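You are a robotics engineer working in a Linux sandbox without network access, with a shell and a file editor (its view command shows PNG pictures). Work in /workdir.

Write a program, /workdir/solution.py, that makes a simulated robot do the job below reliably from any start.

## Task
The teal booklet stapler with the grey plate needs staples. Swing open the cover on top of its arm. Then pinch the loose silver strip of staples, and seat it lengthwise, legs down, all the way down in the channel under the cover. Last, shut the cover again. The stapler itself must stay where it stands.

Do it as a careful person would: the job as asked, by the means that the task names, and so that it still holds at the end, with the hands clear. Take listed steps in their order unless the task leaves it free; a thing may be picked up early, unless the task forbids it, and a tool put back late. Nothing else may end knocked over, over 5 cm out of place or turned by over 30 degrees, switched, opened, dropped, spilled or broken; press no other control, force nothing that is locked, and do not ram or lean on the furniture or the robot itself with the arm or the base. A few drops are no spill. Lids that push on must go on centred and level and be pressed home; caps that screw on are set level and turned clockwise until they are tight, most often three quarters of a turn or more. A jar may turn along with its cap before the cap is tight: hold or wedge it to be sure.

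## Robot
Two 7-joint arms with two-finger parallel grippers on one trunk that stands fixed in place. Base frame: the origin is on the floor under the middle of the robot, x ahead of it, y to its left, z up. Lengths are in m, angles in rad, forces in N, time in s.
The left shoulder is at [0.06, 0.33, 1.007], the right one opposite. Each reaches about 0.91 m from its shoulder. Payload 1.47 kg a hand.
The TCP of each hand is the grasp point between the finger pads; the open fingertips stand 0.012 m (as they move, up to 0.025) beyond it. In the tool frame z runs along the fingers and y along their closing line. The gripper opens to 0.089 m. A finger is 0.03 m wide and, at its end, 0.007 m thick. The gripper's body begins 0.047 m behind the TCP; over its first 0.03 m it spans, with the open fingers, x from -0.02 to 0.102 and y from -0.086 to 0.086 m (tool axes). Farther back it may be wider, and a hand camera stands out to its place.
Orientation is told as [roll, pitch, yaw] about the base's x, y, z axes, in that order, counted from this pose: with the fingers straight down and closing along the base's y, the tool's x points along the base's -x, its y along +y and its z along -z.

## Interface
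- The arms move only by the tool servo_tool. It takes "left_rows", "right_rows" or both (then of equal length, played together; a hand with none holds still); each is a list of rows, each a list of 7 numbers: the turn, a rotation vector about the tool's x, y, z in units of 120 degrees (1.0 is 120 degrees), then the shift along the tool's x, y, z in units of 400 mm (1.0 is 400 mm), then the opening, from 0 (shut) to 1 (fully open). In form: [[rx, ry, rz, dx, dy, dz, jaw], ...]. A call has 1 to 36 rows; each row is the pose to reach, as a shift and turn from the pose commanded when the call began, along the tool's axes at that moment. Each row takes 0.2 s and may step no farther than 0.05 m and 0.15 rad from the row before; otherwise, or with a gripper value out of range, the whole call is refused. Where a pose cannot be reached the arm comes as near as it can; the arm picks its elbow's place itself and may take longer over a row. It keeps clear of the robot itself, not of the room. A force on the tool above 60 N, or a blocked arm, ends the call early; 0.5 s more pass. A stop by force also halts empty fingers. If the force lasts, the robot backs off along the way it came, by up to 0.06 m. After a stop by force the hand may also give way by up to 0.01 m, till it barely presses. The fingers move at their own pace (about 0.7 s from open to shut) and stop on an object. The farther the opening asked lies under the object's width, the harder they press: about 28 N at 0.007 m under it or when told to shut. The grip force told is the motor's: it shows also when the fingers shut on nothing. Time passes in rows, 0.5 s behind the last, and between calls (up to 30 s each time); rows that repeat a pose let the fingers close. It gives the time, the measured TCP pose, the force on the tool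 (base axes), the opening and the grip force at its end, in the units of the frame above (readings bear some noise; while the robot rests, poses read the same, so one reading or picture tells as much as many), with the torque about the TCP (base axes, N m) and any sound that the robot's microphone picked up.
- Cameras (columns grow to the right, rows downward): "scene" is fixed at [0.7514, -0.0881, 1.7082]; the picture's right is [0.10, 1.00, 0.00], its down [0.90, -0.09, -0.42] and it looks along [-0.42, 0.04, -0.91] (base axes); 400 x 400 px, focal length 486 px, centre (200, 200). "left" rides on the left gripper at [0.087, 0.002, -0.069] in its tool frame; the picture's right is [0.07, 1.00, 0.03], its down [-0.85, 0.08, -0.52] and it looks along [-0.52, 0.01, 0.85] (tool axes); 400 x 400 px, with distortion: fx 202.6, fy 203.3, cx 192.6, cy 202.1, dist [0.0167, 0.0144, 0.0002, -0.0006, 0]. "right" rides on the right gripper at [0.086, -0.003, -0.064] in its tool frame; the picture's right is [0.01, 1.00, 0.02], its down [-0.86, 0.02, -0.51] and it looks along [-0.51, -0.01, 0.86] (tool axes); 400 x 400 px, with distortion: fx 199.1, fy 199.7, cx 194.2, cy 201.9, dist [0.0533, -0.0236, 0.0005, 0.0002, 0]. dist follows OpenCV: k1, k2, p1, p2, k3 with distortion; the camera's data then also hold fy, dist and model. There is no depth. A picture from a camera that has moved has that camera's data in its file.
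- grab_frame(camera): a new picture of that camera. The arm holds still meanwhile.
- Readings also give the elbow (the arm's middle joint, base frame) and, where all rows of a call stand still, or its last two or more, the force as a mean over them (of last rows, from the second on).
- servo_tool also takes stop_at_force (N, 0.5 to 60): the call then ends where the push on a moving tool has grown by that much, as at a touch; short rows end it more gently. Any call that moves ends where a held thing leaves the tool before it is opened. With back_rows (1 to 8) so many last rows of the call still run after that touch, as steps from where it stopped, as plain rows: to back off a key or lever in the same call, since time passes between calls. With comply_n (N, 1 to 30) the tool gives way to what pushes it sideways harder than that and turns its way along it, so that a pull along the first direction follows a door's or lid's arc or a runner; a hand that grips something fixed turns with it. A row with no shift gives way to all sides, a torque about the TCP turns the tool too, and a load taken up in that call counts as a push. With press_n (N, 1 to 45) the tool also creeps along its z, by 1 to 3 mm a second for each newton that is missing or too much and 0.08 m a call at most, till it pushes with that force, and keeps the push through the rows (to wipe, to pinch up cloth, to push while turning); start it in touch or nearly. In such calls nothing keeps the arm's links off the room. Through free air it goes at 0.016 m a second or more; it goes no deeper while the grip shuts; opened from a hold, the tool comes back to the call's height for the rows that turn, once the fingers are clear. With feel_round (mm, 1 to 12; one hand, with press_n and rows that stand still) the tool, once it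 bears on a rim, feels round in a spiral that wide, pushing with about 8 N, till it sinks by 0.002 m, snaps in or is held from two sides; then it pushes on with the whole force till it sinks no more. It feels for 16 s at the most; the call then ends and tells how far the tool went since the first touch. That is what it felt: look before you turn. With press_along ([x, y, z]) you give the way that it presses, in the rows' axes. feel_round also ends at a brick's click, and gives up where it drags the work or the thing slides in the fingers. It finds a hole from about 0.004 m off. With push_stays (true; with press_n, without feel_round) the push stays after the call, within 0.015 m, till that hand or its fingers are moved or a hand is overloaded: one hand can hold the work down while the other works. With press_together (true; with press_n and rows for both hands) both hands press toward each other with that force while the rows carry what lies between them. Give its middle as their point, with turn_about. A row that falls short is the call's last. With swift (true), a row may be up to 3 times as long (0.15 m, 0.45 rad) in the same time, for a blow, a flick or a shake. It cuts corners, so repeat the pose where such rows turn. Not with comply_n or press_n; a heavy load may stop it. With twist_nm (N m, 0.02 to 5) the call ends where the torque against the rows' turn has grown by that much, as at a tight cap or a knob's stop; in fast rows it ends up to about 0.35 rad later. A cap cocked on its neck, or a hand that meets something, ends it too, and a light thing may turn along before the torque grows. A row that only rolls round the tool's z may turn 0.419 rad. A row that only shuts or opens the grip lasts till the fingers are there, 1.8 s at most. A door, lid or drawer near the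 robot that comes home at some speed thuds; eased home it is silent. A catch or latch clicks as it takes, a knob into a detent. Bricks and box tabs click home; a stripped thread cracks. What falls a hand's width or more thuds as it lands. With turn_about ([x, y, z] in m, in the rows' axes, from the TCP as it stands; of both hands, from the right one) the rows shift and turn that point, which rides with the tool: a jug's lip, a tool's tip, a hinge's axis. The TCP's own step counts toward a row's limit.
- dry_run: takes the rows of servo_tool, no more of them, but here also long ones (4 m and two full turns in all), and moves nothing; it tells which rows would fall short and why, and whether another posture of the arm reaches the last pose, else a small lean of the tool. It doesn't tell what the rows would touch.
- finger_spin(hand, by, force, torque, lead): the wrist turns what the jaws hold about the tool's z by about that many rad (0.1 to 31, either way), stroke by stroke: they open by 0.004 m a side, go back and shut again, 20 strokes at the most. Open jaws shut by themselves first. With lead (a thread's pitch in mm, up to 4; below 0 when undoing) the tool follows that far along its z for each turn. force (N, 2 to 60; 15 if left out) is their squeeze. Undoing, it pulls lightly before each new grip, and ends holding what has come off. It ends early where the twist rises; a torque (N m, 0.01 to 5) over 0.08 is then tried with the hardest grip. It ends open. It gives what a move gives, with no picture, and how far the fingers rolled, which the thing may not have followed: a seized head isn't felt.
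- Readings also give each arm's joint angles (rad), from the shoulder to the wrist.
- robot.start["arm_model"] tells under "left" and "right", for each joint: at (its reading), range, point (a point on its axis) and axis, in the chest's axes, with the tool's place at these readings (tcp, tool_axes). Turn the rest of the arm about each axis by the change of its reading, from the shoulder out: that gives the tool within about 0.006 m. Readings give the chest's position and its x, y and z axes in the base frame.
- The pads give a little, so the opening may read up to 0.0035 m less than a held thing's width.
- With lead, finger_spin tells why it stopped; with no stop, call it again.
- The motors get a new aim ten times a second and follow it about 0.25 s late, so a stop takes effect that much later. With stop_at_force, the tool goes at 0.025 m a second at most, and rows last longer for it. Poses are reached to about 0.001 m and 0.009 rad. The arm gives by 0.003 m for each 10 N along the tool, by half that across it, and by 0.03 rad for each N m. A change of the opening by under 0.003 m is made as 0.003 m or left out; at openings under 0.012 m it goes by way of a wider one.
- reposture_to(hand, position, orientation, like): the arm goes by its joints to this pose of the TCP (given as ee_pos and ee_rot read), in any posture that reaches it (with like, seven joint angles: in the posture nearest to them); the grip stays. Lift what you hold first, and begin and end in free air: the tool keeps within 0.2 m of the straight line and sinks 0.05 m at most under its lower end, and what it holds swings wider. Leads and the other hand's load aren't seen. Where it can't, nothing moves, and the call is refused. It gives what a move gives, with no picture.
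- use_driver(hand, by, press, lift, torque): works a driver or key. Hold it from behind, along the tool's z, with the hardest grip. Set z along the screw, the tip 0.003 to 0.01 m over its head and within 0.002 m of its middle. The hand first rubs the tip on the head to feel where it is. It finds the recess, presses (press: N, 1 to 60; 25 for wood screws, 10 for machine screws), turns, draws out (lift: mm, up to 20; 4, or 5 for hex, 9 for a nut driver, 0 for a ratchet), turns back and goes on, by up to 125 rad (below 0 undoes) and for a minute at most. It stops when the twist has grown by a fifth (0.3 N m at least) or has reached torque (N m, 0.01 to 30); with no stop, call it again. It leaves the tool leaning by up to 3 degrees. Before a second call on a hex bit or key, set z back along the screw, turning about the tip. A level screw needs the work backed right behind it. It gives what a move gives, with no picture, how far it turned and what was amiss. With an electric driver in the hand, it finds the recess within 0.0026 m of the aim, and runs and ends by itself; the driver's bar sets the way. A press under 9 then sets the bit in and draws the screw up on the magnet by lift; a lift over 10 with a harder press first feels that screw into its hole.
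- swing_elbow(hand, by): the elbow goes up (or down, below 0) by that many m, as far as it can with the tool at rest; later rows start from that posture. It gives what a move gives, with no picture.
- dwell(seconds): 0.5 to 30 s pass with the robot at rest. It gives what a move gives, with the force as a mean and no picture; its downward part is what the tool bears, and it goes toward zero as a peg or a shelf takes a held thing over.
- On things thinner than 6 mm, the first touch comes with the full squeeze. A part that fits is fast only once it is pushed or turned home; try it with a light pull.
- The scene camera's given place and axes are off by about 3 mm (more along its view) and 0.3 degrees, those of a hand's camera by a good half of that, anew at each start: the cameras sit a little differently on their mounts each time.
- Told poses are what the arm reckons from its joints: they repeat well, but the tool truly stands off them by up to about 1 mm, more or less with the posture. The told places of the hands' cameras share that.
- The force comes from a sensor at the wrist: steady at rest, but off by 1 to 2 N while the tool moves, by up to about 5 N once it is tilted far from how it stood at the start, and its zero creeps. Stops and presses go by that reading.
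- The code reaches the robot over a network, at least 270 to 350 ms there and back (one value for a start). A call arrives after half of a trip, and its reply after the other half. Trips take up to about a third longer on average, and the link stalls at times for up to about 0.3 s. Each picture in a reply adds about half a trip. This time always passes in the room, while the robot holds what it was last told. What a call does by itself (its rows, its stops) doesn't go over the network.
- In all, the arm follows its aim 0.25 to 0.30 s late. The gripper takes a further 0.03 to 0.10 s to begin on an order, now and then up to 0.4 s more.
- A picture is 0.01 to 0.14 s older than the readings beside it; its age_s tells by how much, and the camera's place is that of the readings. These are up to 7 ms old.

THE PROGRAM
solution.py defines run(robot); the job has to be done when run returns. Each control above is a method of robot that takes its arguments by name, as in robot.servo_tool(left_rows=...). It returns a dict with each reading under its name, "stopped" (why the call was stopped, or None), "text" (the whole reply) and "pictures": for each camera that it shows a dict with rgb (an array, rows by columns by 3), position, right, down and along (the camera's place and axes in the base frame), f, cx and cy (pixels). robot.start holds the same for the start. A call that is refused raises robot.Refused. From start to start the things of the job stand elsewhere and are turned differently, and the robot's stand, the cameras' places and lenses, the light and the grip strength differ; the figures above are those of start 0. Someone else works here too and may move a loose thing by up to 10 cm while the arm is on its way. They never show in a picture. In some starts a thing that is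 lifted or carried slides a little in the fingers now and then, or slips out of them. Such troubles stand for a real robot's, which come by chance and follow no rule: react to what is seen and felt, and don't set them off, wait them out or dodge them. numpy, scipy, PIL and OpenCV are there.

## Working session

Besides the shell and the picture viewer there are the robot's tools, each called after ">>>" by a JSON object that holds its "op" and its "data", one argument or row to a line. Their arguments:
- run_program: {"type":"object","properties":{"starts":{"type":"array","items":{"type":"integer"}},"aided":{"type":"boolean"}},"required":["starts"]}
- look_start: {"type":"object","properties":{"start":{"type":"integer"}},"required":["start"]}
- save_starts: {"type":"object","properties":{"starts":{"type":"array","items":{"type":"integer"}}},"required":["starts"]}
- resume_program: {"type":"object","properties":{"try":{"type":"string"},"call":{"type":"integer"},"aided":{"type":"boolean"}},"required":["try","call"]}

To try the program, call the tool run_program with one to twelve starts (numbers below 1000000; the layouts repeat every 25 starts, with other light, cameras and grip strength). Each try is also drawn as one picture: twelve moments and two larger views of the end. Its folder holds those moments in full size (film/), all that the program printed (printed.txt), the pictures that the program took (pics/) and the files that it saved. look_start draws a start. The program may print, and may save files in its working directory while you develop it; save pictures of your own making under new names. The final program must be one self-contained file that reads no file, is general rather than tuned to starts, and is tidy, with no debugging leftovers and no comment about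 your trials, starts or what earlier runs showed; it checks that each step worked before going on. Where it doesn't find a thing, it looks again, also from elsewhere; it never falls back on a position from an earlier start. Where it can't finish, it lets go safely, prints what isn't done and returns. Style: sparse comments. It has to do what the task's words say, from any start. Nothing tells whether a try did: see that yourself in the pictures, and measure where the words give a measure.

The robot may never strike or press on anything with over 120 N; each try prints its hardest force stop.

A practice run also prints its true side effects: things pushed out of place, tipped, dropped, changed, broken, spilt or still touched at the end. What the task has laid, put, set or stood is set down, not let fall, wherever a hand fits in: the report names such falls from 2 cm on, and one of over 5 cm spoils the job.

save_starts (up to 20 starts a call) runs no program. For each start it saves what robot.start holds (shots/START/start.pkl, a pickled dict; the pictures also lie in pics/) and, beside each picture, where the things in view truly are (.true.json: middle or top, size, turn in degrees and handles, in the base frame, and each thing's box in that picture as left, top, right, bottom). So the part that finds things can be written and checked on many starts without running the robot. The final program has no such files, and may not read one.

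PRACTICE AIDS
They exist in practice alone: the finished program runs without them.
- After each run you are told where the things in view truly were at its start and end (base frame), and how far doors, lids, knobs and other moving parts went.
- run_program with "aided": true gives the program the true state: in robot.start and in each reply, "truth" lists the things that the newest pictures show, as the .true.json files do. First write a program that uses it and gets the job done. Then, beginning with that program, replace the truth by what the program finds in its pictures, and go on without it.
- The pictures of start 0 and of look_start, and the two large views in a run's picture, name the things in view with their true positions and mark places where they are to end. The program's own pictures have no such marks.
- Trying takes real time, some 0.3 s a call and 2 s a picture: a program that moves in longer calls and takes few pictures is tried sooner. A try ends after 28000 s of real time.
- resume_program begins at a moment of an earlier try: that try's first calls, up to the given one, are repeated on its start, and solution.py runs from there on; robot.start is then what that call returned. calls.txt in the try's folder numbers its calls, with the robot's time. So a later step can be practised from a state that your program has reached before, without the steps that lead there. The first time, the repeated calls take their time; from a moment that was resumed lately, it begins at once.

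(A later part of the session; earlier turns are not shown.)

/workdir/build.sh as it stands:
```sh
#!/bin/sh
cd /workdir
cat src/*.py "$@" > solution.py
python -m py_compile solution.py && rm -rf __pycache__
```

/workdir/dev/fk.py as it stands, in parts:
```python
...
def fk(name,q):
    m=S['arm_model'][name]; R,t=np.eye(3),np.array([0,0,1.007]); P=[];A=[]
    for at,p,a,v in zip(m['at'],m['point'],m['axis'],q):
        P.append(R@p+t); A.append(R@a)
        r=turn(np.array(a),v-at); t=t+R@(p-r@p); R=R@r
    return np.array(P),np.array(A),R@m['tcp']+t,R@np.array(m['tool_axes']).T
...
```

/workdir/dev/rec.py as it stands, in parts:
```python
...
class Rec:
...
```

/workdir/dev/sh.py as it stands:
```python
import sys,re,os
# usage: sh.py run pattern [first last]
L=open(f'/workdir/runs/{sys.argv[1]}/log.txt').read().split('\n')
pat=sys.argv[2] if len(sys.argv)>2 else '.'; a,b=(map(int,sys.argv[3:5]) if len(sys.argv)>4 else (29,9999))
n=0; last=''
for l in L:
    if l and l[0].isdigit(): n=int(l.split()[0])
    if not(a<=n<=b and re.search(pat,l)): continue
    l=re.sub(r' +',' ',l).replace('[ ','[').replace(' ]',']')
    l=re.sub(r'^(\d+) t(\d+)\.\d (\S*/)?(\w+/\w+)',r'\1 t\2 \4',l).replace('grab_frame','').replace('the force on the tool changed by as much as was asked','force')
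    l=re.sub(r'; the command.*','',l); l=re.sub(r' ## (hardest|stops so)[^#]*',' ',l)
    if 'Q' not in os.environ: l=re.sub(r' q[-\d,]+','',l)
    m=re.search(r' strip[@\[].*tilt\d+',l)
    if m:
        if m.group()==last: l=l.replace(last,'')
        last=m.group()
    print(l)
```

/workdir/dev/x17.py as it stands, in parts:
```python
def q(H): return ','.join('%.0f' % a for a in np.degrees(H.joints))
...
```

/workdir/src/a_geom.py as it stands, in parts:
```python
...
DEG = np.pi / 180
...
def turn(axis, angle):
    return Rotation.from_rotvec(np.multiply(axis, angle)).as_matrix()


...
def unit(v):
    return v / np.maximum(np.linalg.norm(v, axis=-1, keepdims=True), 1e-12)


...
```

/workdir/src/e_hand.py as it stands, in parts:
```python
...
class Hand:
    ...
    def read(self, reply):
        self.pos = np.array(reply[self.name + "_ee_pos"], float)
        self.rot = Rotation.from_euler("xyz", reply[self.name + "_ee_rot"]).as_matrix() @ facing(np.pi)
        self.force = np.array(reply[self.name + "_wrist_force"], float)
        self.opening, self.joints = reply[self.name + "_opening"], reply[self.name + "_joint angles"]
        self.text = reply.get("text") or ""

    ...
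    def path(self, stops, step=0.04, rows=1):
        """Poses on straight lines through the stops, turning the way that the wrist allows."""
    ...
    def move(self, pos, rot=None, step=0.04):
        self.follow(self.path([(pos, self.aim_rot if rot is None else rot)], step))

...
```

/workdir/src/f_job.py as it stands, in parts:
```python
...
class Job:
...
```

```bash
cd /workdir && Q=1 python dev/sh.py 092_start19 . 298 310 | cut -c1-150; Q=1 python dev/sh.py 092_start21 . 44 58 | cut -c1-120;  grep -h hollow runs/089_*/log.txt runs/092_start{4,6,8,12,13,15,18,21,22}/log.txt | tr -d '\n'; python - <<'EOF'
import os; os.chdir('/workdir/dev')
import sys; sys.path.insert(0,'.')
from fk import *
def facing(heading, lean=0.0, roll=0.0): return turn(Z, heading) @ turn(Y, -lean) @ turn(X, roll + np.pi)
for n,side in (('left',1),('right',-1)):
  for q3 in (0,15):
    def e(q):
        P,A,p,R=fk(n,q); return np.r_[p-[0.36,0.42*side,1.17],Rotation.from_matrix(R.T@facing(0,15*DEG)).as_rotvec(),q[2]-q3*DEG]
    print(n,np.degrees(optimize.least_squares(e,np.radians([-17,-40,0,122,0,83,-17])).x).round(1))
P,A,p,R=fk('left',np.radians([0,20,0,90,30,60,40])); print(unit(P[4]-(p-0.247*R[:,2]))@R, A[5]@R)
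P,A,p,R=fk('right',np.radians([0,20,0,90,30,60,40])); print(unit(P[4]-(p-0.247*R[:,2]))@R, A[5]@R)
EOF
```

```text
298 t709 lay_in/travel l17 p[607. -133.6 900.9] f[-0.4 -0.2 -0.5] op0.0520 q-15,77,80,81,-43,46,-63 cov100 strip@[89 14 12] yaw164 tilt11 
299 t709 seat_strip/lay_in  cov100 strip@[90 14 12] yaw164 tilt11
 fit [522.1 -114.9 847. -16.2 96.1] d [2.2 -0.9 0. -0.2 0.] ag 0.03 err [-2.9 20.1 0. -5.7 -3.4]
300 t709 hover/travel dry_run cov100
301 t715 hover/travel l17 p[641.3 -3. 853.1] f[-0.3 -0.7 -0.5] op0.0520 q21,35,0,98,-110,-6,104 cov100 strip[644 -4 828] yaw-120 tilt0 
302 t718 set_down/touch l36 p[641.2 -2.9 843.2] f[-0.3 -0.5 -0.2] op0.0473 q17,36,6,98,-115,-4,107 ## stopped in row 11 (left hand): the held thing le
303 t720.2 withdraw l3 p[617. 11.4 871.7] f[-0.1 -0.1 -0.4] op0.0473 q17,28,6,105,-115,-5,107 
304 t720 park/travel dry_run
305 t727 park/travel l28 p[359.1 419.4 1169.9] f[-0.1 -0.6 -0.5] op0.0473 q94,19,-136,95,-157,-87,140 
44 t76 pull_catch/push r5 p[582.5 -196.3 915.3] f[-1.8 -1.5 -2.3] op0.0320 q0,3,11,138,-36,5,38 cov11 strip[706 110 804]
45 t83.7 open_cover r27 p[406.9 -216.9 992.3] f[3.1 0.2 5.2] op0.0320 q21,-49,-8,169,-127,13,126 cov96
46 t85 open_cover/grip r1 p[407.1 -217.4 989.6] f[1.6 -1. 2.4] op0.0497 q20,-48,-8,169,-127,13,125 cov96
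47 t87.5 open_cover r3 p[361.7 -221.5 1010.9] f[1.7 -1. 2.6] op0.0497 q-10,-68,12,173,-113,-17,120 cov96
48 t87.5 open_cover  cov96
49 t89.8 open_cover r3 p[386.8 -249.1 1118.7] f[1.7 -1. 2.4] op0.0497 q-26,-59,10,152,-122,-34,124 cov96
50 t89 park/travel dry_run cov96
51 t93 park/travel r10 p[359.6 -419.6 1170.4] f[0.4 -0.2 0.8] op0.0497 q-61,-13,30,94,-166,-85,149 cov96
52 t98 open_cover/park reposture_to cov96
53 t100 release_plate/relax l7 p[635.1 -147.8 838.6] f[0. -0.4 2.3] op0.0000 q11,57,36,74,-5,36,52 cov96
54 t103 open_cover/release_plate l9 p[539.4 -85.3 1099.3] f[0.5 0. -0.1] op0.0000 q-8,20,51,89,10,56,55 cov96
55 t103.3 open_cover  cov96
 fit [463.3 -209.8 849.7 6.8 97.] d [-0.2 -0.4 0.4 0.1 1.] ag 0.76 err [0.3 0.2 0.7 0.1 0.6]
56 t103 park/travel dry_run cov96
57 t109 park/travel l22 p[360.2 420.2 1170.7] f[0.1 -0.1 -0.5] op0.0000 q-31,-41,6,122,11,85,-26 cov96
58 t109 hover/travel dry_run cov96
   hollow 0.000   hollow 0.015   hollow 0.003   hollow 0.000   hollow 0.008   hollow 0.007   hollow 0.003   hollow 0.003   hollow 0.005   hollow 0.001   hollow 0.014   hollow 0.006   hollow 0.007   hollow 0.011   hollow 0.000left [-20.7 -40.2  -0.  122.    5.3  84.1 -20.6]
left [-48.2 -42.5  15.  121.3  18.8  87.7 -34.6]
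right [-20.7 -40.2   0.  122.1   5.3  84.1 -20.6]
right [-48.2 -42.5  15.  121.3  18.8  87.7 -34.6]
[-0.7664 -0.6424  0.0024] [ 0.6427 -0.7661  0.    ]
[-0.7656  0.6434  0.003 ] [-0.6428 -0.7661 -0.    ]
```

```bash
cd /workdir && cat > dev/x18.py <<'EOF'
def q(H): return ','.join('%.0f' % a for a in np.degrees(H.joints))
def rep(robot, H, pos, rot, like):
    t = robot.t; a = q(H)
    try:
        r = robot.reposture_to(hand=H.name, position=list(pos), orientation=Rotation.from_matrix(rot @ facing(np.pi).T).as_euler("xyz").tolist(), like=np.radians(like).tolist()); H.read(r); H.aim, H.aim_rot = H.pos, H.rot
        print(a, '->', q(H), 'dt%.1f' % (robot.t - t), r['stopped'])
    except robot.Refused as e: print(a, 'refused', e)
def run(robot):
    global _log
    _log = open('log.txt', 'w')
    robot = Rec(robot); job = Job(robot); H = job.left
    rep(robot, H, [0.36, 0.42, 1.17], facing(0, 15 * DEG), [-48, -42, 15, 121, 19, 88, -35])
    if abs(H.joints[4]) > 1.5:
        H.move(np.array([0.5, 0.46, 1.3]), facing(0, 80 * DEG)); print(q(H))
        rep(robot, H, [0.36, 0.42, 1.17], facing(0, 15 * DEG), [-48, -42, 15, 121, 19, 88, -35])
EOF
./build.sh dev/rec.py dev/res2.py dev/x18.py
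```

```text
(no output)
```

>>> {"op": "resume_program", "data": {
  "try": "092_start19",
  "call": 305,
  "aided": true
}}

```text
start 19: the program ran to its end; ended at 737 s after 3 calls; force stops 0; side effects: none; picture: runs/094_start19/film.png
truly, at the start (base frame, m): stapler cover middle [0.586, -0.134, 0.882], turned to 14.5 degrees (shut 0.0, open 100.0); strip of staples middle [0.535, 0.078, 0.802], turned 105.0 degrees; stapler magazine top [0.602, -0.138, 0.846], turned 74.0 degrees; book middle [0.559, -0.395, 0.912], turned -129.0 degrees
truly, at the end (base frame, m): 
truly, parts that move: stapler cover turns from 0 (shut) to 100 (open) degrees: 14.5 at the start, 13.9 to 99.5 on the way, 99.5 at the end; stapler arm turns from 0 (shut) to 11 (open) degrees: -0 at the start, -0 to -0 on the way, -0 at the end; embosser lever turns from 0 (shut) to 20 (open) degrees: -0 at the start, -0 to -0 on the way, -0 at the end; postal scale tare button slides from 0 (shut) to 2 (open) mm: -0 at the start, -0 to -0 on the way, -0 at the end; tag punch lever turns from 0 (shut) to 22 (open) degrees: -0 at the start, -0 to -0 on the way, -0 at the end; bag sealer time dial turns from -90 (shut) to 90 (open) degrees: -90 at the start, -90 to -90 on the way, -90 at the end; bag sealer arm turns from 0 (shut) to 20 (open) degrees: -0 at the start, -0 to -0 on the way, -0 at the end
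94,19,-136,95,-157,-87,140 refused it found no way there; nothing moved
101,25,-156,117,-90,-58,92
101,25,-156,117,-90,-58,92 -> -48,-43,15,122,19,88,-34 dt6.8 None
```

```bash
cd /workdir && for d in runs/0[3-7]*; do [ -f $d/log.txt ] && grep -n -m1 -E 'strip\[ *8[0-9]{4}' $d/log.txt | sed "s|^|$(basename $d) |" | cut -c1-110; done | tail -22
```

```text
070_start21 111:103 t214.5 shut_cover/let_go l8 p[ 540.7  -84.5 1100.2] f[-0.3 -0.1  0. ] op0.0000 cov-0 strip
070_start6 130:117 t284.4 shut_cover/let_go r8 p[ 525.3 -293.9 1088.7] f[-0.1 -0.9  0.7] op0.0000 cov-0 strip[
070_start8 115:107 t220.0 shut_cover/let_go l8 p[ 561.3   20.1 1097.6] f[ 0.4  0.3 -0.3] op0.0000 cov-0 strip[
```

```bash
cd /workdir; cat build.sh; wc -l src/*.py; cat src/a_geom.py
```

```text
#!/bin/sh
cd /workdir
cat src/*.py "$@" > solution.py
python -m py_compile solution.py && rm -rf __pycache__
  130 src/a_geom.py
  175 src/b_stapler.py
  116 src/c_table.py
  132 src/d_strip.py
  168 src/e_hand.py
  505 src/f_job.py
 1226 total
"""Load the teal booklet stapler: open its cover, seat the strip of staples, shut the cover."""
import collections
import copy
import itertools

import cv2
import numpy as np
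from scipy import ndimage, optimize
from scipy.spatial.transform import Rotation

X, Y, Z = np.eye(3)
DEG = np.pi / 180


# ---------------------------------------------------------------- geometry and pictures

def turn(axis, angle):
    return Rotation.from_rotvec(np.multiply(axis, angle)).as_matrix()


def wrap(angle, period=2 * np.pi):
    return (angle + period / 2) % period - period / 2


def unit(v):
    return v / np.maximum(np.linalg.norm(v, axis=-1, keepdims=True), 1e-12)


def corners(low, high):
    return np.array(list(itertools.product(*zip(low, high))), float)


def tip_length(opening):
    """How far the fingertips stand beyond the TCP."""
    return np.interp(opening, [0.025, 0.045, 0.06, 0.072, 0.089], [0.0255, 0.0242, 0.0216, 0.0186, 0.0125])


def sample(image, uv):
    """Bilinear lookup, zero outside the picture."""
    flat = uv.reshape(-1, 2).astype(np.float32)
    count = len(flat)
    padded = np.pad(flat, ((0, 1024 - count % 1024), (0, 0))).reshape(-1, 1024, 2)
    values = cv2.remap(image, padded, None, cv2.INTER_LINEAR)
    return values.reshape(-1, *image.shape[2:])[:count].reshape(*uv.shape[:-1], *image.shape[2:])


def chroma(rgb):
    logs = np.log(rgb + 6.0)
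    return logs - logs.mean(-1, keepdims=True)


class View:
    """A picture of a hand's camera, with the fingers masked out."""

    def __init__(self, picture, hand):
        self.hand = hand.name
        self.rgb = np.asarray(picture["rgb"], np.float32)
        self.tcp, self.tool, self.opening = hand.pos, hand.rot, hand.opening
        self.origin = np.array(picture["position"], float) + hand.rot @ hand.mount_error
        u, _, v = np.linalg.svd([picture["right"], picture["down"], picture["along"]])
        self.axes = u @ v
        self.focal = np.array([picture["f"], picture.get("fy", picture["f"])])
        self.centre = np.array([picture["cx"], picture["cy"]])
        self.dist = picture.get("dist", np.zeros(5))
        self.clear = self._clear_of_hand()

    def _clear_of_hand(self):
        hidden = np.ones(self.rgb.shape[:2], np.uint8)
        hidden[1:-1, 1:-1] = 0
        gap, tip = self.opening / 2, tip_length(self.opening)
        pad = corners((-0.015, gap, tip - 0.04), (0.015, gap + 0.007, tip))
        knuckle = corners((-0.011, gap + 0.003, tip - 0.055), (0.011, gap + 0.015, tip - 0.014))
        link = np.vstack([corners((-0.018, gap, tip - 0.06), (0.018, gap + 0.021, tip - 0.044)),
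                          corners((-0.018, 0.012, -0.085), (0.018, 0.06, -0.06))])
        body = corners((0.02, 0.0, -0.07), (0.038, 0.06, -0.052))
        for part, side in itertools.product((pad, knuckle, link, body), (1, -1)):
            uv = self.project(self.tcp + (part * [1, side, 1]) @ self.tool.T, limit=np.inf)
            cv2.fillConvexPoly(hidden, cv2.convexHull(np.round(uv).astype(np.int32)), 1)
        return 1.0 - cv2.dilate(hidden, np.ones((9, 9))).astype(np.float32)

    def project(self, points, limit=2.4):
        local = (points - self.origin) @ self.axes.T
        xy = local[..., :2] / np.maximum(local[..., 2:], 1e-3)
        x, y = xy[..., 0], xy[..., 1]
        outside = x * x + y * y > limit
        r2 = np.minimum(x * x + y * y, 2.4)
        k1, k2, p1, p2, k3 = self.dist
        gain = 1 + r2 * (k1 + r2 * (k2 + r2 * k3))
        bent = np.stack([x * gain + 2 * p1 * x * y + p2 * (r2 + 2 * x * x),
                         y * gain + 2 * p2 * x * y + p1 * (r2 + 2 * y * y)], -1)
        return np.where(outside[..., None], -999.0, bent * self.focal + self.centre)

    def colours(self, points):
        """The colours at these points, and which of the points are in sight."""
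        uv = self.project(points)
        return sample(self.rgb, uv), sample(self.clear, uv) > 0.99


class Grid:
    """A level raster in the base frame."""

    def __init__(self, low, high, step):
        self.low, self.step = np.array(low, float), step
        self.xy = np.stack(np.meshgrid(*(np.arange(a, b, step) for a, b in zip(low, high)), indexing="ij"), -1)

    def at(self, z):
        return np.dstack([self.xy, np.full(self.xy.shape[:2], z)])

    def lookup(self, raster, points):
        return sample(raster.astype(np.float32), ((points[..., :2] - self.low) / self.step)[..., ::-1])


def masked_median(values, seen):
    """Median over the first axis, counting only what is seen."""
    ordered = np.sort(np.where(seen, values, np.inf), axis=0)
    count = np.broadcast_to(seen, values.shape).sum(0)
    middle = np.stack([np.maximum(count - 1, 0) // 2, count // 2])
    return np.where(count > 0, np.take_along_axis(ordered, middle, 0).mean(0), 0.0)


def patch_kernel(patches, yaw, step):
    """A filter that averages over weighted rectangles (x0, x1, y0, y1, weight) turned by yaw."""
    reach = max(np.hypot(max(-p[0], p[1]), max(-p[2], p[3])) for p in patches)
    ticks = np.arange(-int(reach / step) - 1, int(reach / step) + 2) * step
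    x, y = np.moveaxis(np.stack(np.meshgrid(ticks, ticks, indexing="ij"), -1) @ turn(Z, yaw)[:2, :2], -1, 0)
    kernel = np.zeros(x.shape, np.float32)
    for x0, x1, y0, y1, weight in patches:
        inside = np.clip(np.minimum.reduce([x - x0, x1 - x, y - y0, y1 - y]) / step + 0.5, 0, 1)
        kernel += weight * inside / inside.sum()
    return kernel
```

```bash
cd /workdir; cat src/e_hand.py
```

```text
# ---------------------------------------------------------------- the hands

FULLY_OPEN, TIP = 0.0889, 0.0257


class Setback(Exception):
    """A step did not go as planned."""


def facing(heading, lean=0.0, roll=0.0):
    """Tool axes with the camera toward the heading, and the fingers leaning that way from straight down."""
    return turn(Z, heading) @ turn(Y, -lean) @ turn(X, roll + np.pi)


def pad_corner(width):
    """The lowest point of a leaning hand: midway between the corners of its pads."""
    return np.array([-0.015, 0.0, tip_length(width)])


def hand_balls(width):
    """The hand as balls: x, y, z in the tool's axes, and radius."""
    gap, tip = width / 2, tip_length(width)
    half = [(x, gap + 0.0035, tip - z, 0.0035) for x in (-0.012, 0, 0.012) for z in (0.003, 0.014, 0.026)]
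    half += [(-0.012, gap / 3, tip - 0.003, 0.0035), (0, gap + 0.006, tip - 0.025, 0.011),
             (0, gap + 0.009, tip - 0.05, 0.018), (0, gap + 0.025, tip - 0.07, 0.02), (0, 0.02, -0.085, 0.04)]
    body = [(0.08, 0, -0.068, 0.027), (0, 0, -0.13, 0.045), (0, 0, -0.18, 0.05), (0, 0, -0.24, 0.05)]
    return np.vstack([half, np.multiply(half, [1, -1, 1, 1]), body])


class Hand:
    def __init__(self, robot, name):
        self.robot, self.name = robot, name
        self.side = 1 if name == "left" else -1
        self.shoulder = np.array([0.06, 0.33 * self.side, 1.007])
        self.mount_error, self.tare = np.zeros(3), np.zeros(3)
        self.read(robot.start)
        self.aim, self.aim_rot, self.width = self.pos, self.rot, FULLY_OPEN

    def read(self, reply):
        self.pos = np.array(reply[self.name + "_ee_pos"], float)
        self.rot = Rotation.from_euler("xyz", reply[self.name + "_ee_rot"]).as_matrix() @ facing(np.pi)
        self.force = np.array(reply[self.name + "_wrist_force"], float)
        self.opening, self.joints = reply[self.name + "_opening"], reply[self.name + "_joint angles"]
        self.text = reply.get("text") or ""

    def look(self):
        return View(self.robot.grab_frame(camera=self.name)["pictures"][self.name], self)

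    def corner(self):
        return self.pos + self.rot @ pad_corner(self.opening)

    def bearing(self, pos):
        return np.arctan2(pos[1] - self.shoulder[1], pos[0] - self.shoulder[0])

    def wrist(self, pos, rot):
        back = pos - 0.247 * rot[:, 2]
        return back + 0.076 * unit(rot[:, :2] @ ((self.shoulder - back) @ rot[:, :2]))

    def spare_reach(self, pos, rot):
        return 0.649 - np.linalg.norm(self.wrist(pos, rot) - self.shoulder)

    def within_reach(self, pos, rot):
        """The place, drawn toward the shoulder as far as needed."""
        inward = -turn(Z, self.bearing(pos))[:, 0]
        places = (pos + gap * inward for gap in np.arange(0, 0.4, 0.002))
        return next((place for place in places if self.spare_reach(place, rot) > 0.004), pos)

    def balls(self, pos, rot, width):
        """Centres and radii of balls that cover the hand and the forearm."""
        local, wrist = hand_balls(width), self.wrist(pos, rot)
        rise = np.sqrt(max(0.33 ** 2 - np.sum((wrist - self.shoulder) ** 2) / 4, 0))
        forearm = 0.75 * wrist + 0.25 * self.shoulder + 0.4 * rise * Z
        return np.vstack([pos + local[:, :3] @ rot.T, wrist, forearm]), np.r_[local[:, 3], 0.05, 0.05]

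    def _angles(self, pos, rot):
        heading, pitch, roll = Rotation.from_matrix(rot @ turn(X, np.pi)).as_euler("ZYX")
        middle = self.bearing(pos) - 0.2 * self.side
        return middle + wrap(heading - middle), -pitch, roll

    def path(self, stops, step=0.04, rows=1):
        """Poses on straight lines through the stops, turning the way that the wrist allows."""
        poses = [(self.aim, self.aim_rot)]
        for stop in stops:
            a, b = (np.r_[pose[0], self._angles(*pose)] for pose in (poses[-1], stop))
            heading, lean, roll = abs(b - a)[3:]
            count = int(max(np.linalg.norm((b - a)[:3]) / step, np.hypot(heading + roll, lean) / 0.13)) + 1
            poses += [(p[:3], facing(*p[3:])) for p in np.linspace(a, b, max(count, rows) + 1)[1:]]
        return poses[1:]

    def rows(self, poses):
        return [np.r_[Rotation.from_matrix(self.aim_rot.T @ rot).as_rotvec() / (120 * DEG),
                      (pos - self.aim) @ self.aim_rot / 0.4, self.width / FULLY_OPEN].tolist() for pos, rot in poses]

    def can_follow(self, poses):
        some = poses[::-(len(poses) // 36 + 1)][::-1]
        return "fall short" not in self.robot.dry_run(**{self.name + "_rows": self.rows(some)})["text"]

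    def follow(self, poses):
        servo({self: poses})

    def move(self, pos, rot=None, step=0.04):
        self.follow(self.path([(pos, self.aim_rot if rot is None else rot)], step))

    def unwind(self, pos, rot):
        """Go to a pose in free air by the joints, ending with the elbow up and the wrist unflipped."""
        angles = Rotation.from_matrix(rot @ facing(np.pi).T).as_euler("xyz")
        reply = self.robot.reposture_to(hand=self.name, position=pos.tolist(), orientation=angles.tolist(),
                                        like=[-self.side * self.bearing(pos), -0.3, 0.0, 1.9, 0.0, 1.3, 0.0])
        self.read(reply)
        self.aim, self.aim_rot = self.pos, self.rot
        if reply["stopped"]:
            raise Setback(reply["stopped"])

    def settle(self, pos, rot):
        """Move, then take out what the arm is off by."""
        self.move(pos, rot, step=0.01)
        for gain in (1.0, 0.6):
            if np.linalg.norm((pos - self.pos)[:2]) > 0.0006:
                self.move(self.aim + gain * (pos - self.pos))

    def grip(self, width):
        self.width = width
        self.follow([(self.aim, self.aim_rot)])

    def touch(self, shift, force=2.0, step=0.001):
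        """Advance until something is felt; tells whether it was."""
        start, way = self.aim, unit(shift)
        rot = self.aim_rot
        try:
            servo({self: self.path([(start + shift, rot)], step)}, stop_at_force=force)
        except Setback as reason:
            if "force" not in str(reason):
                raise
            self.aim, self.aim_rot = start + way * ((self.pos - start) @ way), rot
            return True
        return False

    def push(self, force, step=0.003):
        """Tension the arm so that the tool pushes with about this force."""
        axes = turn(Z, self.bearing(self.pos))
        give = axes @ np.array([[0.6, 0, 0.34], [0, 0.5, 0], [0.34, 0, 0.83]]) @ axes.T / 1000
        poses = self.path([(self.aim + give @ (force + self.force - self.tare), self.aim_rot)], step)
        self.follow(poses + 3 * poses[-1:])

    def relax(self):
        if np.linalg.norm(self.aim - self.pos) > 0.003:
            self.move(self.pos, step=0.005)


def servo(paths, **options):
    """Play one path for each hand given."""
    robot = next(iter(paths)).robot
    for first in range(0, max(map(len, paths.values())), 36):
        parts = {hand: poses[first:first + 36] for hand, poses in paths.items()}
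        reply = robot.servo_tool(**{hand.name + "_rows": hand.rows(part) for hand, part in parts.items()}, **options)
        trouble = reply["stopped"] or ("out of reach" in reply["text"] and "a pose was out of reach")
        for hand, part in parts.items():
            hand.read(reply)
            hand.aim, hand.aim_rot = (hand.pos, hand.rot) if trouble else part[-1]
        if trouble:
            raise Setback(trouble)


def move_both(goals):
    rows = max(len(hand.path([goal])) for hand, goal in goals.items())
    servo({hand: hand.path([goal], rows=rows) for hand, goal in goals.items()})
```

```bash
cd /workdir; cat src/f_job.py
```

```text
# ---------------------------------------------------------------- the job

Stance = collections.namedtuple("Stance", "merit hand heading lean pos rot")
LEVER, WIDE_OPEN, SEAT = 0.14, 96 * DEG, 0.098
ALL_ROUND = np.arange(0, 360, 30) * DEG
LEANS, TURNED_OVER = np.array([35, 45, 55]) * DEG, -22 * DEG
ASTRIDE = LENGTH + 0.012


def bite(lean):
    """Where the pads' corners take the strip so that they fit the channel: behind its middle, over its foot."""
    return 0.009 * np.cos(2 * lean), 0.0105 - 0.009 * np.sin(2 * lean)


def best_first(stances):
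    return sorted(stances, key=lambda stance: -stance.merit)


class Job:
    def __init__(self, robot):
        self.hands = self.left, self.right = Hand(robot, "left"), Hand(robot, "right")
        self.stapler = self.table = self.rolled_from = None
        self.leads = []

    # Looking round

    def survey(self, shift=0.0):
        self.left.width = self.right.width = FULLY_OPEN
        move_both({hand: (np.array([0.40, 0.21 * hand.side, 1.17]), hand.aim_rot) for hand in self.hands})
        views = []
        for row, x in enumerate((0.42, 0.52, 0.62)):
            for y in np.array([0.14, 0.0, -0.14]) * (-1) ** row:
                rot = facing(0, 30 * DEG)
                move_both({hand: (hand.within_reach(np.array([x + shift, y + 0.21 * hand.side, 1.18]), rot), rot)
                           for hand in self.hands})
                views += [hand.look() for hand in self.hands]
        return views

    def find_things(self, attempt):
        views = self.survey(shift=(0.0, -0.06, 0.05)[attempt % 3])
        for hand in self.hands:
            own = [view for view in views if view.hand == hand.name]
            offset = mount_offset(own)
            hand.mount_error = hand.mount_error + offset
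            for view in own:
                view.origin = view.origin + view.tool @ offset
        for guess in stapler_guesses(views, table_height(views)):
            guess[4] = cover_angle(views, guess)
            pose, agreement = fit_stapler(views, guess, [0.02, 0.02, 0.02, 0.2, 0.2])
            if agreement > 0.5:
                self.stapler, self.table = pose, Table(views, pose)
                self.leads = strips_from_afar(views, self.table, pose)
                return
        raise Setback("the stapler was not found")

    def refit(self, views, slack=(0.004, 0.004, 0.001, 0.03, 0.05)):
        pose, agreement = fit_stapler(views, self.stapler, slack, reaches=(10, 7, 5, 3, 2.5))
        if agreement < 0.4:
            raise Setback("the stapler is not as it was last seen")
        self.stapler = pose

    def on_stapler(self, part, point):
        return self.stapler[:3] + part_axes(self.stapler)[part] @ point

    # Getting about

    def other(self, hand):
        return self.right if hand is self.left else self.left

    def room(self, hand, pos, rot, width):
        """The gap between the hand and what stands on the table. The stapler is known best: its gap counts triple."""
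        centres, radii = hand.balls(pos, rot, width)
        offsets = centres[:, None] - self.table.obstacles
        offsets[..., 2] = np.maximum(offsets[..., 2], 0)
        return min(np.min(np.linalg.norm(offsets, axis=-1).min(1, initial=1.0) - radii),
                   3 * np.min(stapler_distance(self.stapler, centres) - radii))

    def ease(self, hand, pos, rot, width):
        """About 1 for a pose with room and reach to spare, below 0 for one without."""
        room, spare = self.room(hand, pos, rot, width), hand.spare_reach(pos, rot)
        return 20 * min(room, 0.04) + 4 * min(spare, 0.05) + 200 * min(room - 0.006, spare - 0.008, 0)

    def stances(self, point, headings, leans, width, hands=None):
        """Ways to bring the corners of the pads to a point."""
        found = []
        for hand, heading, lean in itertools.product(hands or self.hands, headings, leans):
            rot = facing(heading, lean)
            pos = point - rot @ pad_corner(width)
            twist = abs(wrap(heading - hand.bearing(pos)))
            if twist < 112 * DEG and hand.spare_reach(pos, rot) > 0.005:
                merit = self.ease(hand, pos, rot, width) - 0.05 * twist + 0.02 * np.trace(rot.T @ hand.aim_rot)
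                found.append(Stance(merit, hand, heading, lean, pos, rot))
        return best_first(found)

    def travel(self, hand, pos, rot):
        """Go up, across at the lowest level that is clear, and down."""
        def room(poses):
            return min(self.room(hand, *pose, hand.width) for pose in poses)

        ends = [(hand.aim, hand.aim_rot), (pos, rot)]
        lowest, safe = max(hand.aim[2], pos[2]), self.table.z + 0.32
        for level in [*np.arange(lowest, safe, 0.02), max(lowest, safe)]:
            stops = [(hand.within_reach(np.array([*p[:2], level]), r), r) for p, r in ends]
            poses = [(hand.within_reach(p, r), r) for p, r in hand.path(stops + ends[1:], step=0.03)]
            if room(poses) >= min(0.04, room(ends) - 0.004):
                break
        if not hand.can_follow(poses):
            stops = [(hand.within_reach(np.array([*p[:2], max(lowest, safe)]), r), r) for p, r in ends]
            hand.move(*stops[0])
            hand.unwind(*stops[1])
            poses = hand.path(ends[1:], step=0.03)
        hand.follow(poses)

    def park(self, hand):
        home = np.array([0.36, 0.42 * hand.side, 1.17]), facing(0, 15 * DEG)
        if np.linalg.norm(hand.aim - home[0]) > 0.02:
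            self.travel(hand, *home)
        if abs(hand.joints[4]) > 90 * DEG:
            hand.unwind(*home)

    def hover(self, stance, height, width):
        hand = stance.hand
        self.park(self.other(hand))
        hand.width = width
        self.travel(hand, hand.within_reach(stance.pos + height * Z, stance.rot), stance.rot)
        return hand

    def withdraw(self):
        """Let go, and take both hands away."""
        for hand in sorted(self.hands, key=lambda hand: -hand.pos[2]):
            try:
                hand.relax()
                if hand.width > 0 and hand.opening > hand.width + 0.002:
                    hand.grip(min(hand.opening + 0.012, FULLY_OPEN))
                if self.table:
                    if hand.pos[2] < self.table.z + 0.25:
                        hand.move(hand.within_reach(hand.aim - 0.04 * hand.rot[:, 2], hand.aim_rot), step=0.015)
                    self.park(hand)
            except (Setback, hand.robot.Refused) as reason:
                print(f"The {hand.name} hand stopped on its way back: {reason}.")

    # The cover

    def cover_axes(self, angle):
        return part_axes([*self.stapler[:4], angle])["cover"]

    def hold_pose(self, hand):
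        heading = self.stapler[3]
        rot = turn(turn(Z, heading) @ X, -33 * DEG * hand.side) @ facing(heading + 15 * DEG * hand.side)
        return self.on_stapler("base", (0.178, 0.027 * hand.side, PLATE_TOP + 0.006)) - TIP * rot[:, 2], rot

    def pinch_pose(self, angle, back=0.0):
        rot = facing(self.stapler[3], 35 * DEG + 0.75 * max(angle - 55 * DEG, 0))
        return self.stapler[:3] + LEVER * self.cover_axes(angle)[:, 0] - (0.017 + back) * rot[:, 2], rot

    def pinched_angle(self, hand):
        x, _, z = (hand.pos + 0.017 * hand.rot[:, 2] - self.stapler[:3]) @ self.cover_axes(0)
        return np.arctan2(z, x)

    def hook_pose(self, hand, ahead=0.0):
        """The shut fingers slanting in under the cover's lip from the side."""
        rot = self.cover_axes(0) @ facing(-90 * DEG * hand.side, 62 * DEG)
        return self.on_stapler("arm", (0.156 + ahead, 0.0155 * hand.side, -0.009)) - rot @ (0.015, 0, 0.012), rot

    def stroke_pose(self, angle, along=0.135):
        """The shut fingertips lying against the top of the cover."""
        rot, axes = facing(self.stapler[3], 35 * DEG), self.cover_axes(angle)
        tip = axes @ (along, 0, 0.0065 + 0.015 * abs(rot[:, 0] @ axes[:, 2]))
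        return self.stapler[:3] + tip - TIP * rot[:, 2], rot

    def above_hold(self, hand):
        return self.on_stapler("base", (0.09, 0.115 * hand.side, 0.25))

    def above_cover(self, hand):
        return self.on_stapler("base", (-0.08, 0.03 * hand.side, 0.27))

    def hold_plate(self, holder):
        self.park(self.other(holder))
        pos, rot = self.hold_pose(holder)
        holder.width = 0.0
        holder.follow(holder.path([(self.above_hold(holder), rot), (pos + 0.1 * Z, rot)]))
        self.refit([holder.look()])
        pos, rot = self.hold_pose(holder)
        holder.move(pos + 0.012 * Z, rot, step=0.02)
        holder.tare = holder.force
        if not holder.touch(-0.025 * Z, force=3, step=0.002):
            raise Setback("the plate was not felt")
        for force in (8, 18, 32):
            holder.push(-force * Z)

    def release_plate(self, holder):
        holder.relax()
        stops = holder.aim - 0.05 * holder.rot[:, 2], self.above_hold(holder)
        holder.follow(holder.path([(pos, holder.aim_rot) for pos in stops]))

    def pull_catch(self, worker):
        """Pull up harder and harder until the hand gets away."""
        up = self.cover_axes(self.stapler[4])[:, 2]
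        start = worker.pos @ up
        for pull in np.arange(3, 46, 3):
            if pull > 20:
                self.other(worker).push(-min(1.6 * pull, 48) * Z)
            worker.push(pull * up)
            if worker.pos @ up > start + 0.007:
                return
        raise Setback("the cover does not give")

    def pry_catch(self):
        """Free a stiff catch from below, where the fingers need no grip."""
        worker = max(self.hands, key=lambda hand: self.ease(hand, *self.hook_pose(hand, 0.025), 0.0))
        self.hold_plate(self.other(worker))
        worker.width = 0.0
        pos, rot = self.hook_pose(worker)
        self.travel(worker, pos - 0.05 * rot[:, 2], rot)
        self.refit([worker.look()])
        worker.settle(*self.hook_pose(worker))
        worker.tare = worker.force
        if worker.touch(0.012 * self.cover_axes(0)[:, 2]):
            self.pull_catch(worker)
        worker.relax()
        worker.move(worker.aim - 0.05 * rot[:, 2], step=0.015)
        views = [worker.look()]
        self.park(worker)
        self.release_plate(self.other(worker))
        self.see_cover(views + [self.other(worker).look()])

    def see_cover(self, views):
        self.stapler[4] = cover_angle(views, self.stapler)
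        self.refit(views)

    def open_cover(self, attempt):
        if attempt:
            self.find_things(attempt)
            if self.stapler[4] < 4 * DEG:
                self.pry_catch()
        if self.stapler[4] > 90 * DEG:
            return
        holder, worker = self.hands
        if min(holder.spare_reach(*self.hold_pose(holder)), worker.spare_reach(*self.pinch_pose(0))) < 0.015:
            holder, worker = worker, holder
        self.hold_plate(holder)
        pos, rot = self.pinch_pose(self.stapler[4], back=0.05)
        worker.width = 0.046
        worker.follow(worker.path([(self.above_cover(worker), rot), (pos, rot)]))
        self.refit([worker.look()])
        worker.move(*self.pinch_pose(self.stapler[4]), step=0.012)
        worker.tare = worker.force
        worker.grip(0.023)
        if not 0.029 < worker.opening < 0.036:
            raise Setback("the fingers missed the cover")
        self.pull_catch(worker)
        worker.follow(worker.path(map(self.pinch_pose, np.linspace(self.pinched_angle(worker), WIDE_OPEN, 28)[1:])))
        self.stapler[4] = self.pinched_angle(worker)
        worker.relax()
        worker.grip(0.05)
        worker.move(worker.aim - 0.05 * worker.rot[:, 2], step=0.02)
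        views = [worker.look()]
        worker.move(self.above_cover(worker))
        self.park(worker)
        self.release_plate(holder)
        self.see_cover(views + [holder.look()])
        if self.stapler[4] < 88 * DEG:
            raise Setback("the cover did not stay open")

    def stroke_down(self, hand):
        start = self.stapler[4] + 6 * DEG
        pos, rot = self.stroke_pose(start + 6 * DEG)
        self.travel(hand, self.above_cover(hand), rot)
        hand.follow(hand.path([(pos + 0.05 * Z, rot), self.stroke_pose(start)]))
        hand.follow(hand.path(map(self.stroke_pose, np.arange(3.5 * DEG, start, 3 * DEG)[::-1])))
        hand.move(hand.aim + 0.03 * Z, step=0.015)
        self.stapler[4] = 2.5 * DEG

    def press_home(self, hand):
        """Press on the cover's end no harder than its catch needs; tells whether that clicked."""
        pos, rot = self.stroke_pose(self.stapler[4], along=0.157)
        self.travel(hand, pos + 0.01 * Z, rot)
        hand.tare = hand.force
        hand.touch(-0.025 * Z, force=3, step=0.002)
        for press in np.minimum(np.arange(8, 64, 4), 48):
            if "click" not in hand.text:
                hand.push(-press * Z)
        clicked = "click" in hand.text
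        hand.move(pos, step=0.002)
        hand.move(pos + 0.05 * Z, step=0.015)
        return clicked

    def shut_cover(self, attempt):
        hand = max(self.hands, key=lambda hand: hand.spare_reach(*self.stroke_pose(0)))
        self.park(self.other(hand))
        hand.width = 0.0
        if self.stapler[4] > 5 * DEG:
            self.stroke_down(hand)
        clicked = self.press_home(hand)
        self.travel(hand, self.on_stapler("base", (0.12, 0.1 * hand.side, 0.09)),
                    facing(self.stapler[3] - 60 * DEG * hand.side, 45 * DEG))
        self.see_cover([hand.look()])
        if self.stapler[4] > (4 if clicked else 1) * DEG:
            raise Setback("the cover did not latch")

    # The strip

    def channel_pose(self, hand, lean, height, x=SEAT, aside=0.0, width=LENGTH):
        """The hand leaning in from its own side, with the corners of its pads this high over the channel's floor."""
        rot = part_axes(self.stapler)["arm"] @ facing(-90 * DEG * hand.side, lean)
        point = self.on_stapler("arm", (x, hand.side * bite(lean)[0] + aside, FLOOR + height))
        return point - rot @ pad_corner(width), rot

    def over_floor(self, hand):
        return (hand.corner() - self.stapler[:3]) @ part_axes(self.stapler)["arm"][:, 2] - FLOOR

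    def channel_ease(self, grasp):
        return self.ease(grasp.hand, *self.channel_pose(grasp.hand, grasp.lean, 0.024), ASTRIDE)

    def grasps(self, strip):
        """Ways to pinch the strip by its ends."""
        if np.ptp(floor_level(self.stapler, footprint(strip))) > 0:
            return []
        found = []
        for heading, lean in itertools.product(strip.yaw + np.array([90, -90]) * DEG, LEANS):
            behind, over = bite(lean)
            for grasp in self.stances(strip.foot + turn(Z, heading) @ (-behind, 0, over), [heading], [lean], ASTRIDE):
                if strip.lie == LEGS_DOWN:
                    bonus = max(self.channel_ease(grasp), 0) - 0.3 * abs(lean - 43 * DEG)
                else:
                    bonus = 0.6 * lean + 0.5 * (self.rolled_from is not None and np.cos(heading - self.rolled_from) > 0)
                if grasp.merit > 0:
                    found.append(grasp._replace(merit=grasp.merit + bonus))
        return best_first(found)

    def handiness(self, strip):
        return max((grasp.merit for grasp in self.grasps(strip)), default=0.0)

    def sight_strip(self):
        """Look from near at each place where the strip may lie."""
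        while self.leads:
            lead = self.leads[0]
            close = [(grasp, 0.06, 0.03) for grasp in self.grasps(lead)[:1] if lead.score > 0]
            wide = [(stance, 0.0, 0.13) for stance in self.stances(lead.foot + 0.19 * Z, ALL_ROUND, [0, 0.3], 0.09)[:1]]
            for stance, height, radius in close + wide:
                view = self.hover(stance, height, FULLY_OPEN).look()
                strip = strip_from_near(view, self.table, self.stapler, lead.foot, radius)
                if strip.score > 0.55:
                    self.leads = [strip]
                    return strip
            self.leads.pop(0)
        raise Setback("the strip was not found")

    def drag(self, strip):
        """Slide the strip under a fingertip to where it can be pinched."""
        plans, levels = [], floor_level(self.stapler, footprint(strip))
        for heading, length in itertools.product(ALL_ROUND + self.stapler[3], (0.04, 0.08)):
            shift = length * turn(Z, heading)[:, 0]
            way = floor_level(self.stapler, footprint(strip) + np.linspace(0, shift[:2], 20)[:, None])
            goal = strip._replace(foot=np.array([*(strip.foot + shift)[:2], self.table.z + way[-1].max()]))
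            if np.all(way <= levels):
                bare = 1.0 if way[-1].max() else self.table.bare(goal.foot)
                away = min(stapler_distance(self.stapler, goal.foot + 0.04 * Z), 0.08)
                plans.append((self.handiness(goal) + 2 * bare + 5 * away - 2 * length, shift, goal))
        _, shift, goal = max(plans, key=lambda plan: plan[0], default=(0, None, None))
        stances = self.stances(strip.foot + 0.012 * Z, ALL_ROUND, [15 * DEG, *LEANS], 0.0)
        if goal is None or not stances:
            raise Setback("the strip is out of reach")
        stance = max(stances, key=lambda s: s.merit + self.ease(s.hand, s.pos + shift, s.rot, 0.0))
        hand = self.hover(stance, 0.012, 0.0)
        hand.tare = hand.force
        hand.touch(-0.03 * Z)
        hand.push(-4 * Z)
        hand.move(hand.aim + shift - (hand.corner()[2] - goal.foot[2] - HEIGHT) * Z * (np.ptp(levels) > 0), step=0.005)
        hand.move(hand.aim + 0.02 * Z, step=0.01)
        self.leads = [goal]

    def reach_strip(self):
        """Bring the open fingers just over the strip, wherever it lies by then."""
        strip = self.sight_strip()
        for _ in range(8):
            grasps = self.grasps(strip)
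            if not grasps:
                self.drag(strip)
                strip = self.sight_strip()
                continue
            grasp = grasps[0]
            view = self.hover(grasp, 0.016, ASTRIDE + 0.008).look()
            seen = strip_from_near(view, self.table, self.stapler, strip.foot, 0.02)
            if seen.lie == LEGS_DOWN and hollowness(view, seen) > 0.12:
                seen = seen._replace(lie=LEGS_UP)
            if seen.score < 0.45:
                strip = self.sight_strip()
            elif seen.lie != strip.lie or np.linalg.norm(seen.foot - strip.foot) > 0.006:
                strip = seen
            else:
                spin = turn(Z, wrap(seen.yaw - strip.yaw, np.pi))
                return seen, grasp._replace(pos=seen.foot + spin @ (grasp.pos - strip.foot), rot=spin @ grasp.rot)
        raise Setback("the strip could not be got at")

    def lift_strip(self, grasp):
        hand = grasp.hand
        hand.width = ASTRIDE
        hand.settle(grasp.pos + 0.008 * Z, grasp.rot)
        if not hand.touch(-0.018 * Z) or hand.pos[2] > grasp.pos[2] + 0.001:
            raise Setback("the fingers did not come down beside the strip")
        hand.move(hand.aim + (bite(grasp.lean)[1] + (tip_length(LENGTH) - tip_length(ASTRIDE)) * np.cos(grasp.lean)) * Z)
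        hand.grip(LENGTH - 0.005)
        hand.move(hand.within_reach(hand.aim + 0.02 * Z, grasp.rot), step=0.008)
        self.check_held(hand)

    def holds(self, hand):
        return hand.width < LENGTH and abs(hand.opening - LENGTH) < 0.0025

    def check_held(self, hand):
        if not self.holds(hand):
            raise Setback("the strip is not in the fingers")

    def set_down(self, strip, grasp):
        """Lay the strip where it is easy to pinch; a quarter turn further over unless its legs point down."""
        hand, rolling, options = grasp.hand, strip.lie != LEGS_DOWN, []
        for x, y in itertools.product((0.03, 0.09, 0.15), (-0.2, -0.14, 0.14, 0.2, 0.26)):
            foot = self.on_stapler("base", (x, y, FOOT))
            worth = 3 * self.table.bare(foot) - np.linalg.norm(foot - hand.pos)
            for stance in self.stances(foot, ALL_ROUND, [TURNED_OVER if rolling else grasp.lean], ASTRIDE, [hand]):
                there = strip._replace(foot=foot, yaw=stance.heading + np.pi / 2)
                options.append((worth + stance.merit + self.handiness(there), stance, there))
        _, stance, there = max(options, key=lambda option: option[0], default=(0, grasp, strip))
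        self.hover(stance, 0.03, hand.width)
        self.check_held(hand)
        hand.touch(-0.035 * Z)
        hand.grip(ASTRIDE + 0.008)
        hand.move(hand.aim + 0.03 * Z)
        self.leads, self.rolled_from = [there], stance.heading if rolling else None

    def lay_in(self, grasp):
        """Set the strip on the channel's floor. A drop would set it sliding down the slope."""
        hand = grasp.hand
        self.travel(hand, *self.channel_pose(hand, grasp.lean, 0.026))
        self.refit([hand.look()])
        forward, _, up = part_axes(self.stapler)["arm"].T
        for aside in (0.0, 0.0025, -0.0025, 0.005, -0.005):
            self.check_held(hand)
            hand.settle(*self.channel_pose(hand, grasp.lean, 0.018, aside=aside * hand.side))
            if hand.touch(-0.022 * up) and self.over_floor(hand) < 0.0065:
                break
        else:
            raise Setback("the strip does not go down into the channel")
        self.check_held(hand)
        hand.grip(ASTRIDE)
        hand.move(hand.aim + 0.001 * up)
        hand.move(hand.aim - 0.003 * forward, step=0.001)
        hand.move(hand.aim + 0.03 * up, step=0.005)

    def fell_into_channel(self, hand):
        """Feel with the shut fingertips whether the strip lies flat in the channel."""
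        hand.width = 0.0
        _, across, up = part_axes(self.stapler)["arm"].T
        for x in (0.105, 0.052):
            pos, rot = self.channel_pose(hand, LEANS[0], 0.026, x, width=0.0)
            tilted = turn(across, 10 * DEG) @ rot
            self.travel(hand, pos + (rot - tilted) @ pad_corner(0.0), tilted)
            hand.touch(-0.028 * up, force=3)
            level = self.over_floor(hand)
            hand.move(hand.aim + 0.025 * up, step=0.002)
            if abs(level - HEIGHT - 0.001) < 0.002:
                return True
        return False

    def seat_strip(self, attempt):
        if not self.leads:
            self.find_things(attempt)
        for _ in range(6):
            strip, grasp = self.reach_strip()
            hand = grasp.hand
            self.lift_strip(grasp)
            try:
                if strip.lie == LEGS_DOWN and self.channel_ease(grasp) > 0.3:
                    return self.lay_in(grasp)
                self.set_down(strip, grasp)
            except Setback:
                if self.holds(hand):
                    self.set_down(strip, grasp)
                    raise
                self.leads, self.rolled_from = [Strip(0.0, np.array([*hand.corner()[:2], self.table.z]))], None
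                if over_stapler(self.stapler, hand.corner()[:2], 0.01)[1] and self.fell_into_channel(hand):
                    return
                raise
        raise Setback("the strip could not be taken legs down")


def run(robot):
    job = Job(robot)
    steps = [("find the stapler", job.find_things, 3), ("open the cover", job.open_cover, 3),
             ("seat the strip", job.seat_strip, 7), ("shut the cover", job.shut_cover, 3)]
    for done, (name, step, attempts) in enumerate(steps):
        for attempt in range(attempts):
            try:
                step(attempt)
                break
            except (Setback, robot.Refused) as reason:
                print(f"Could not {name}: {reason}.")
                job.withdraw()
        else:
            print("Not done: " + ", ".join(step[0] for step in steps[done:]) + ".")
            return
    job.withdraw()
    print("The stapler is loaded and shut.")
```

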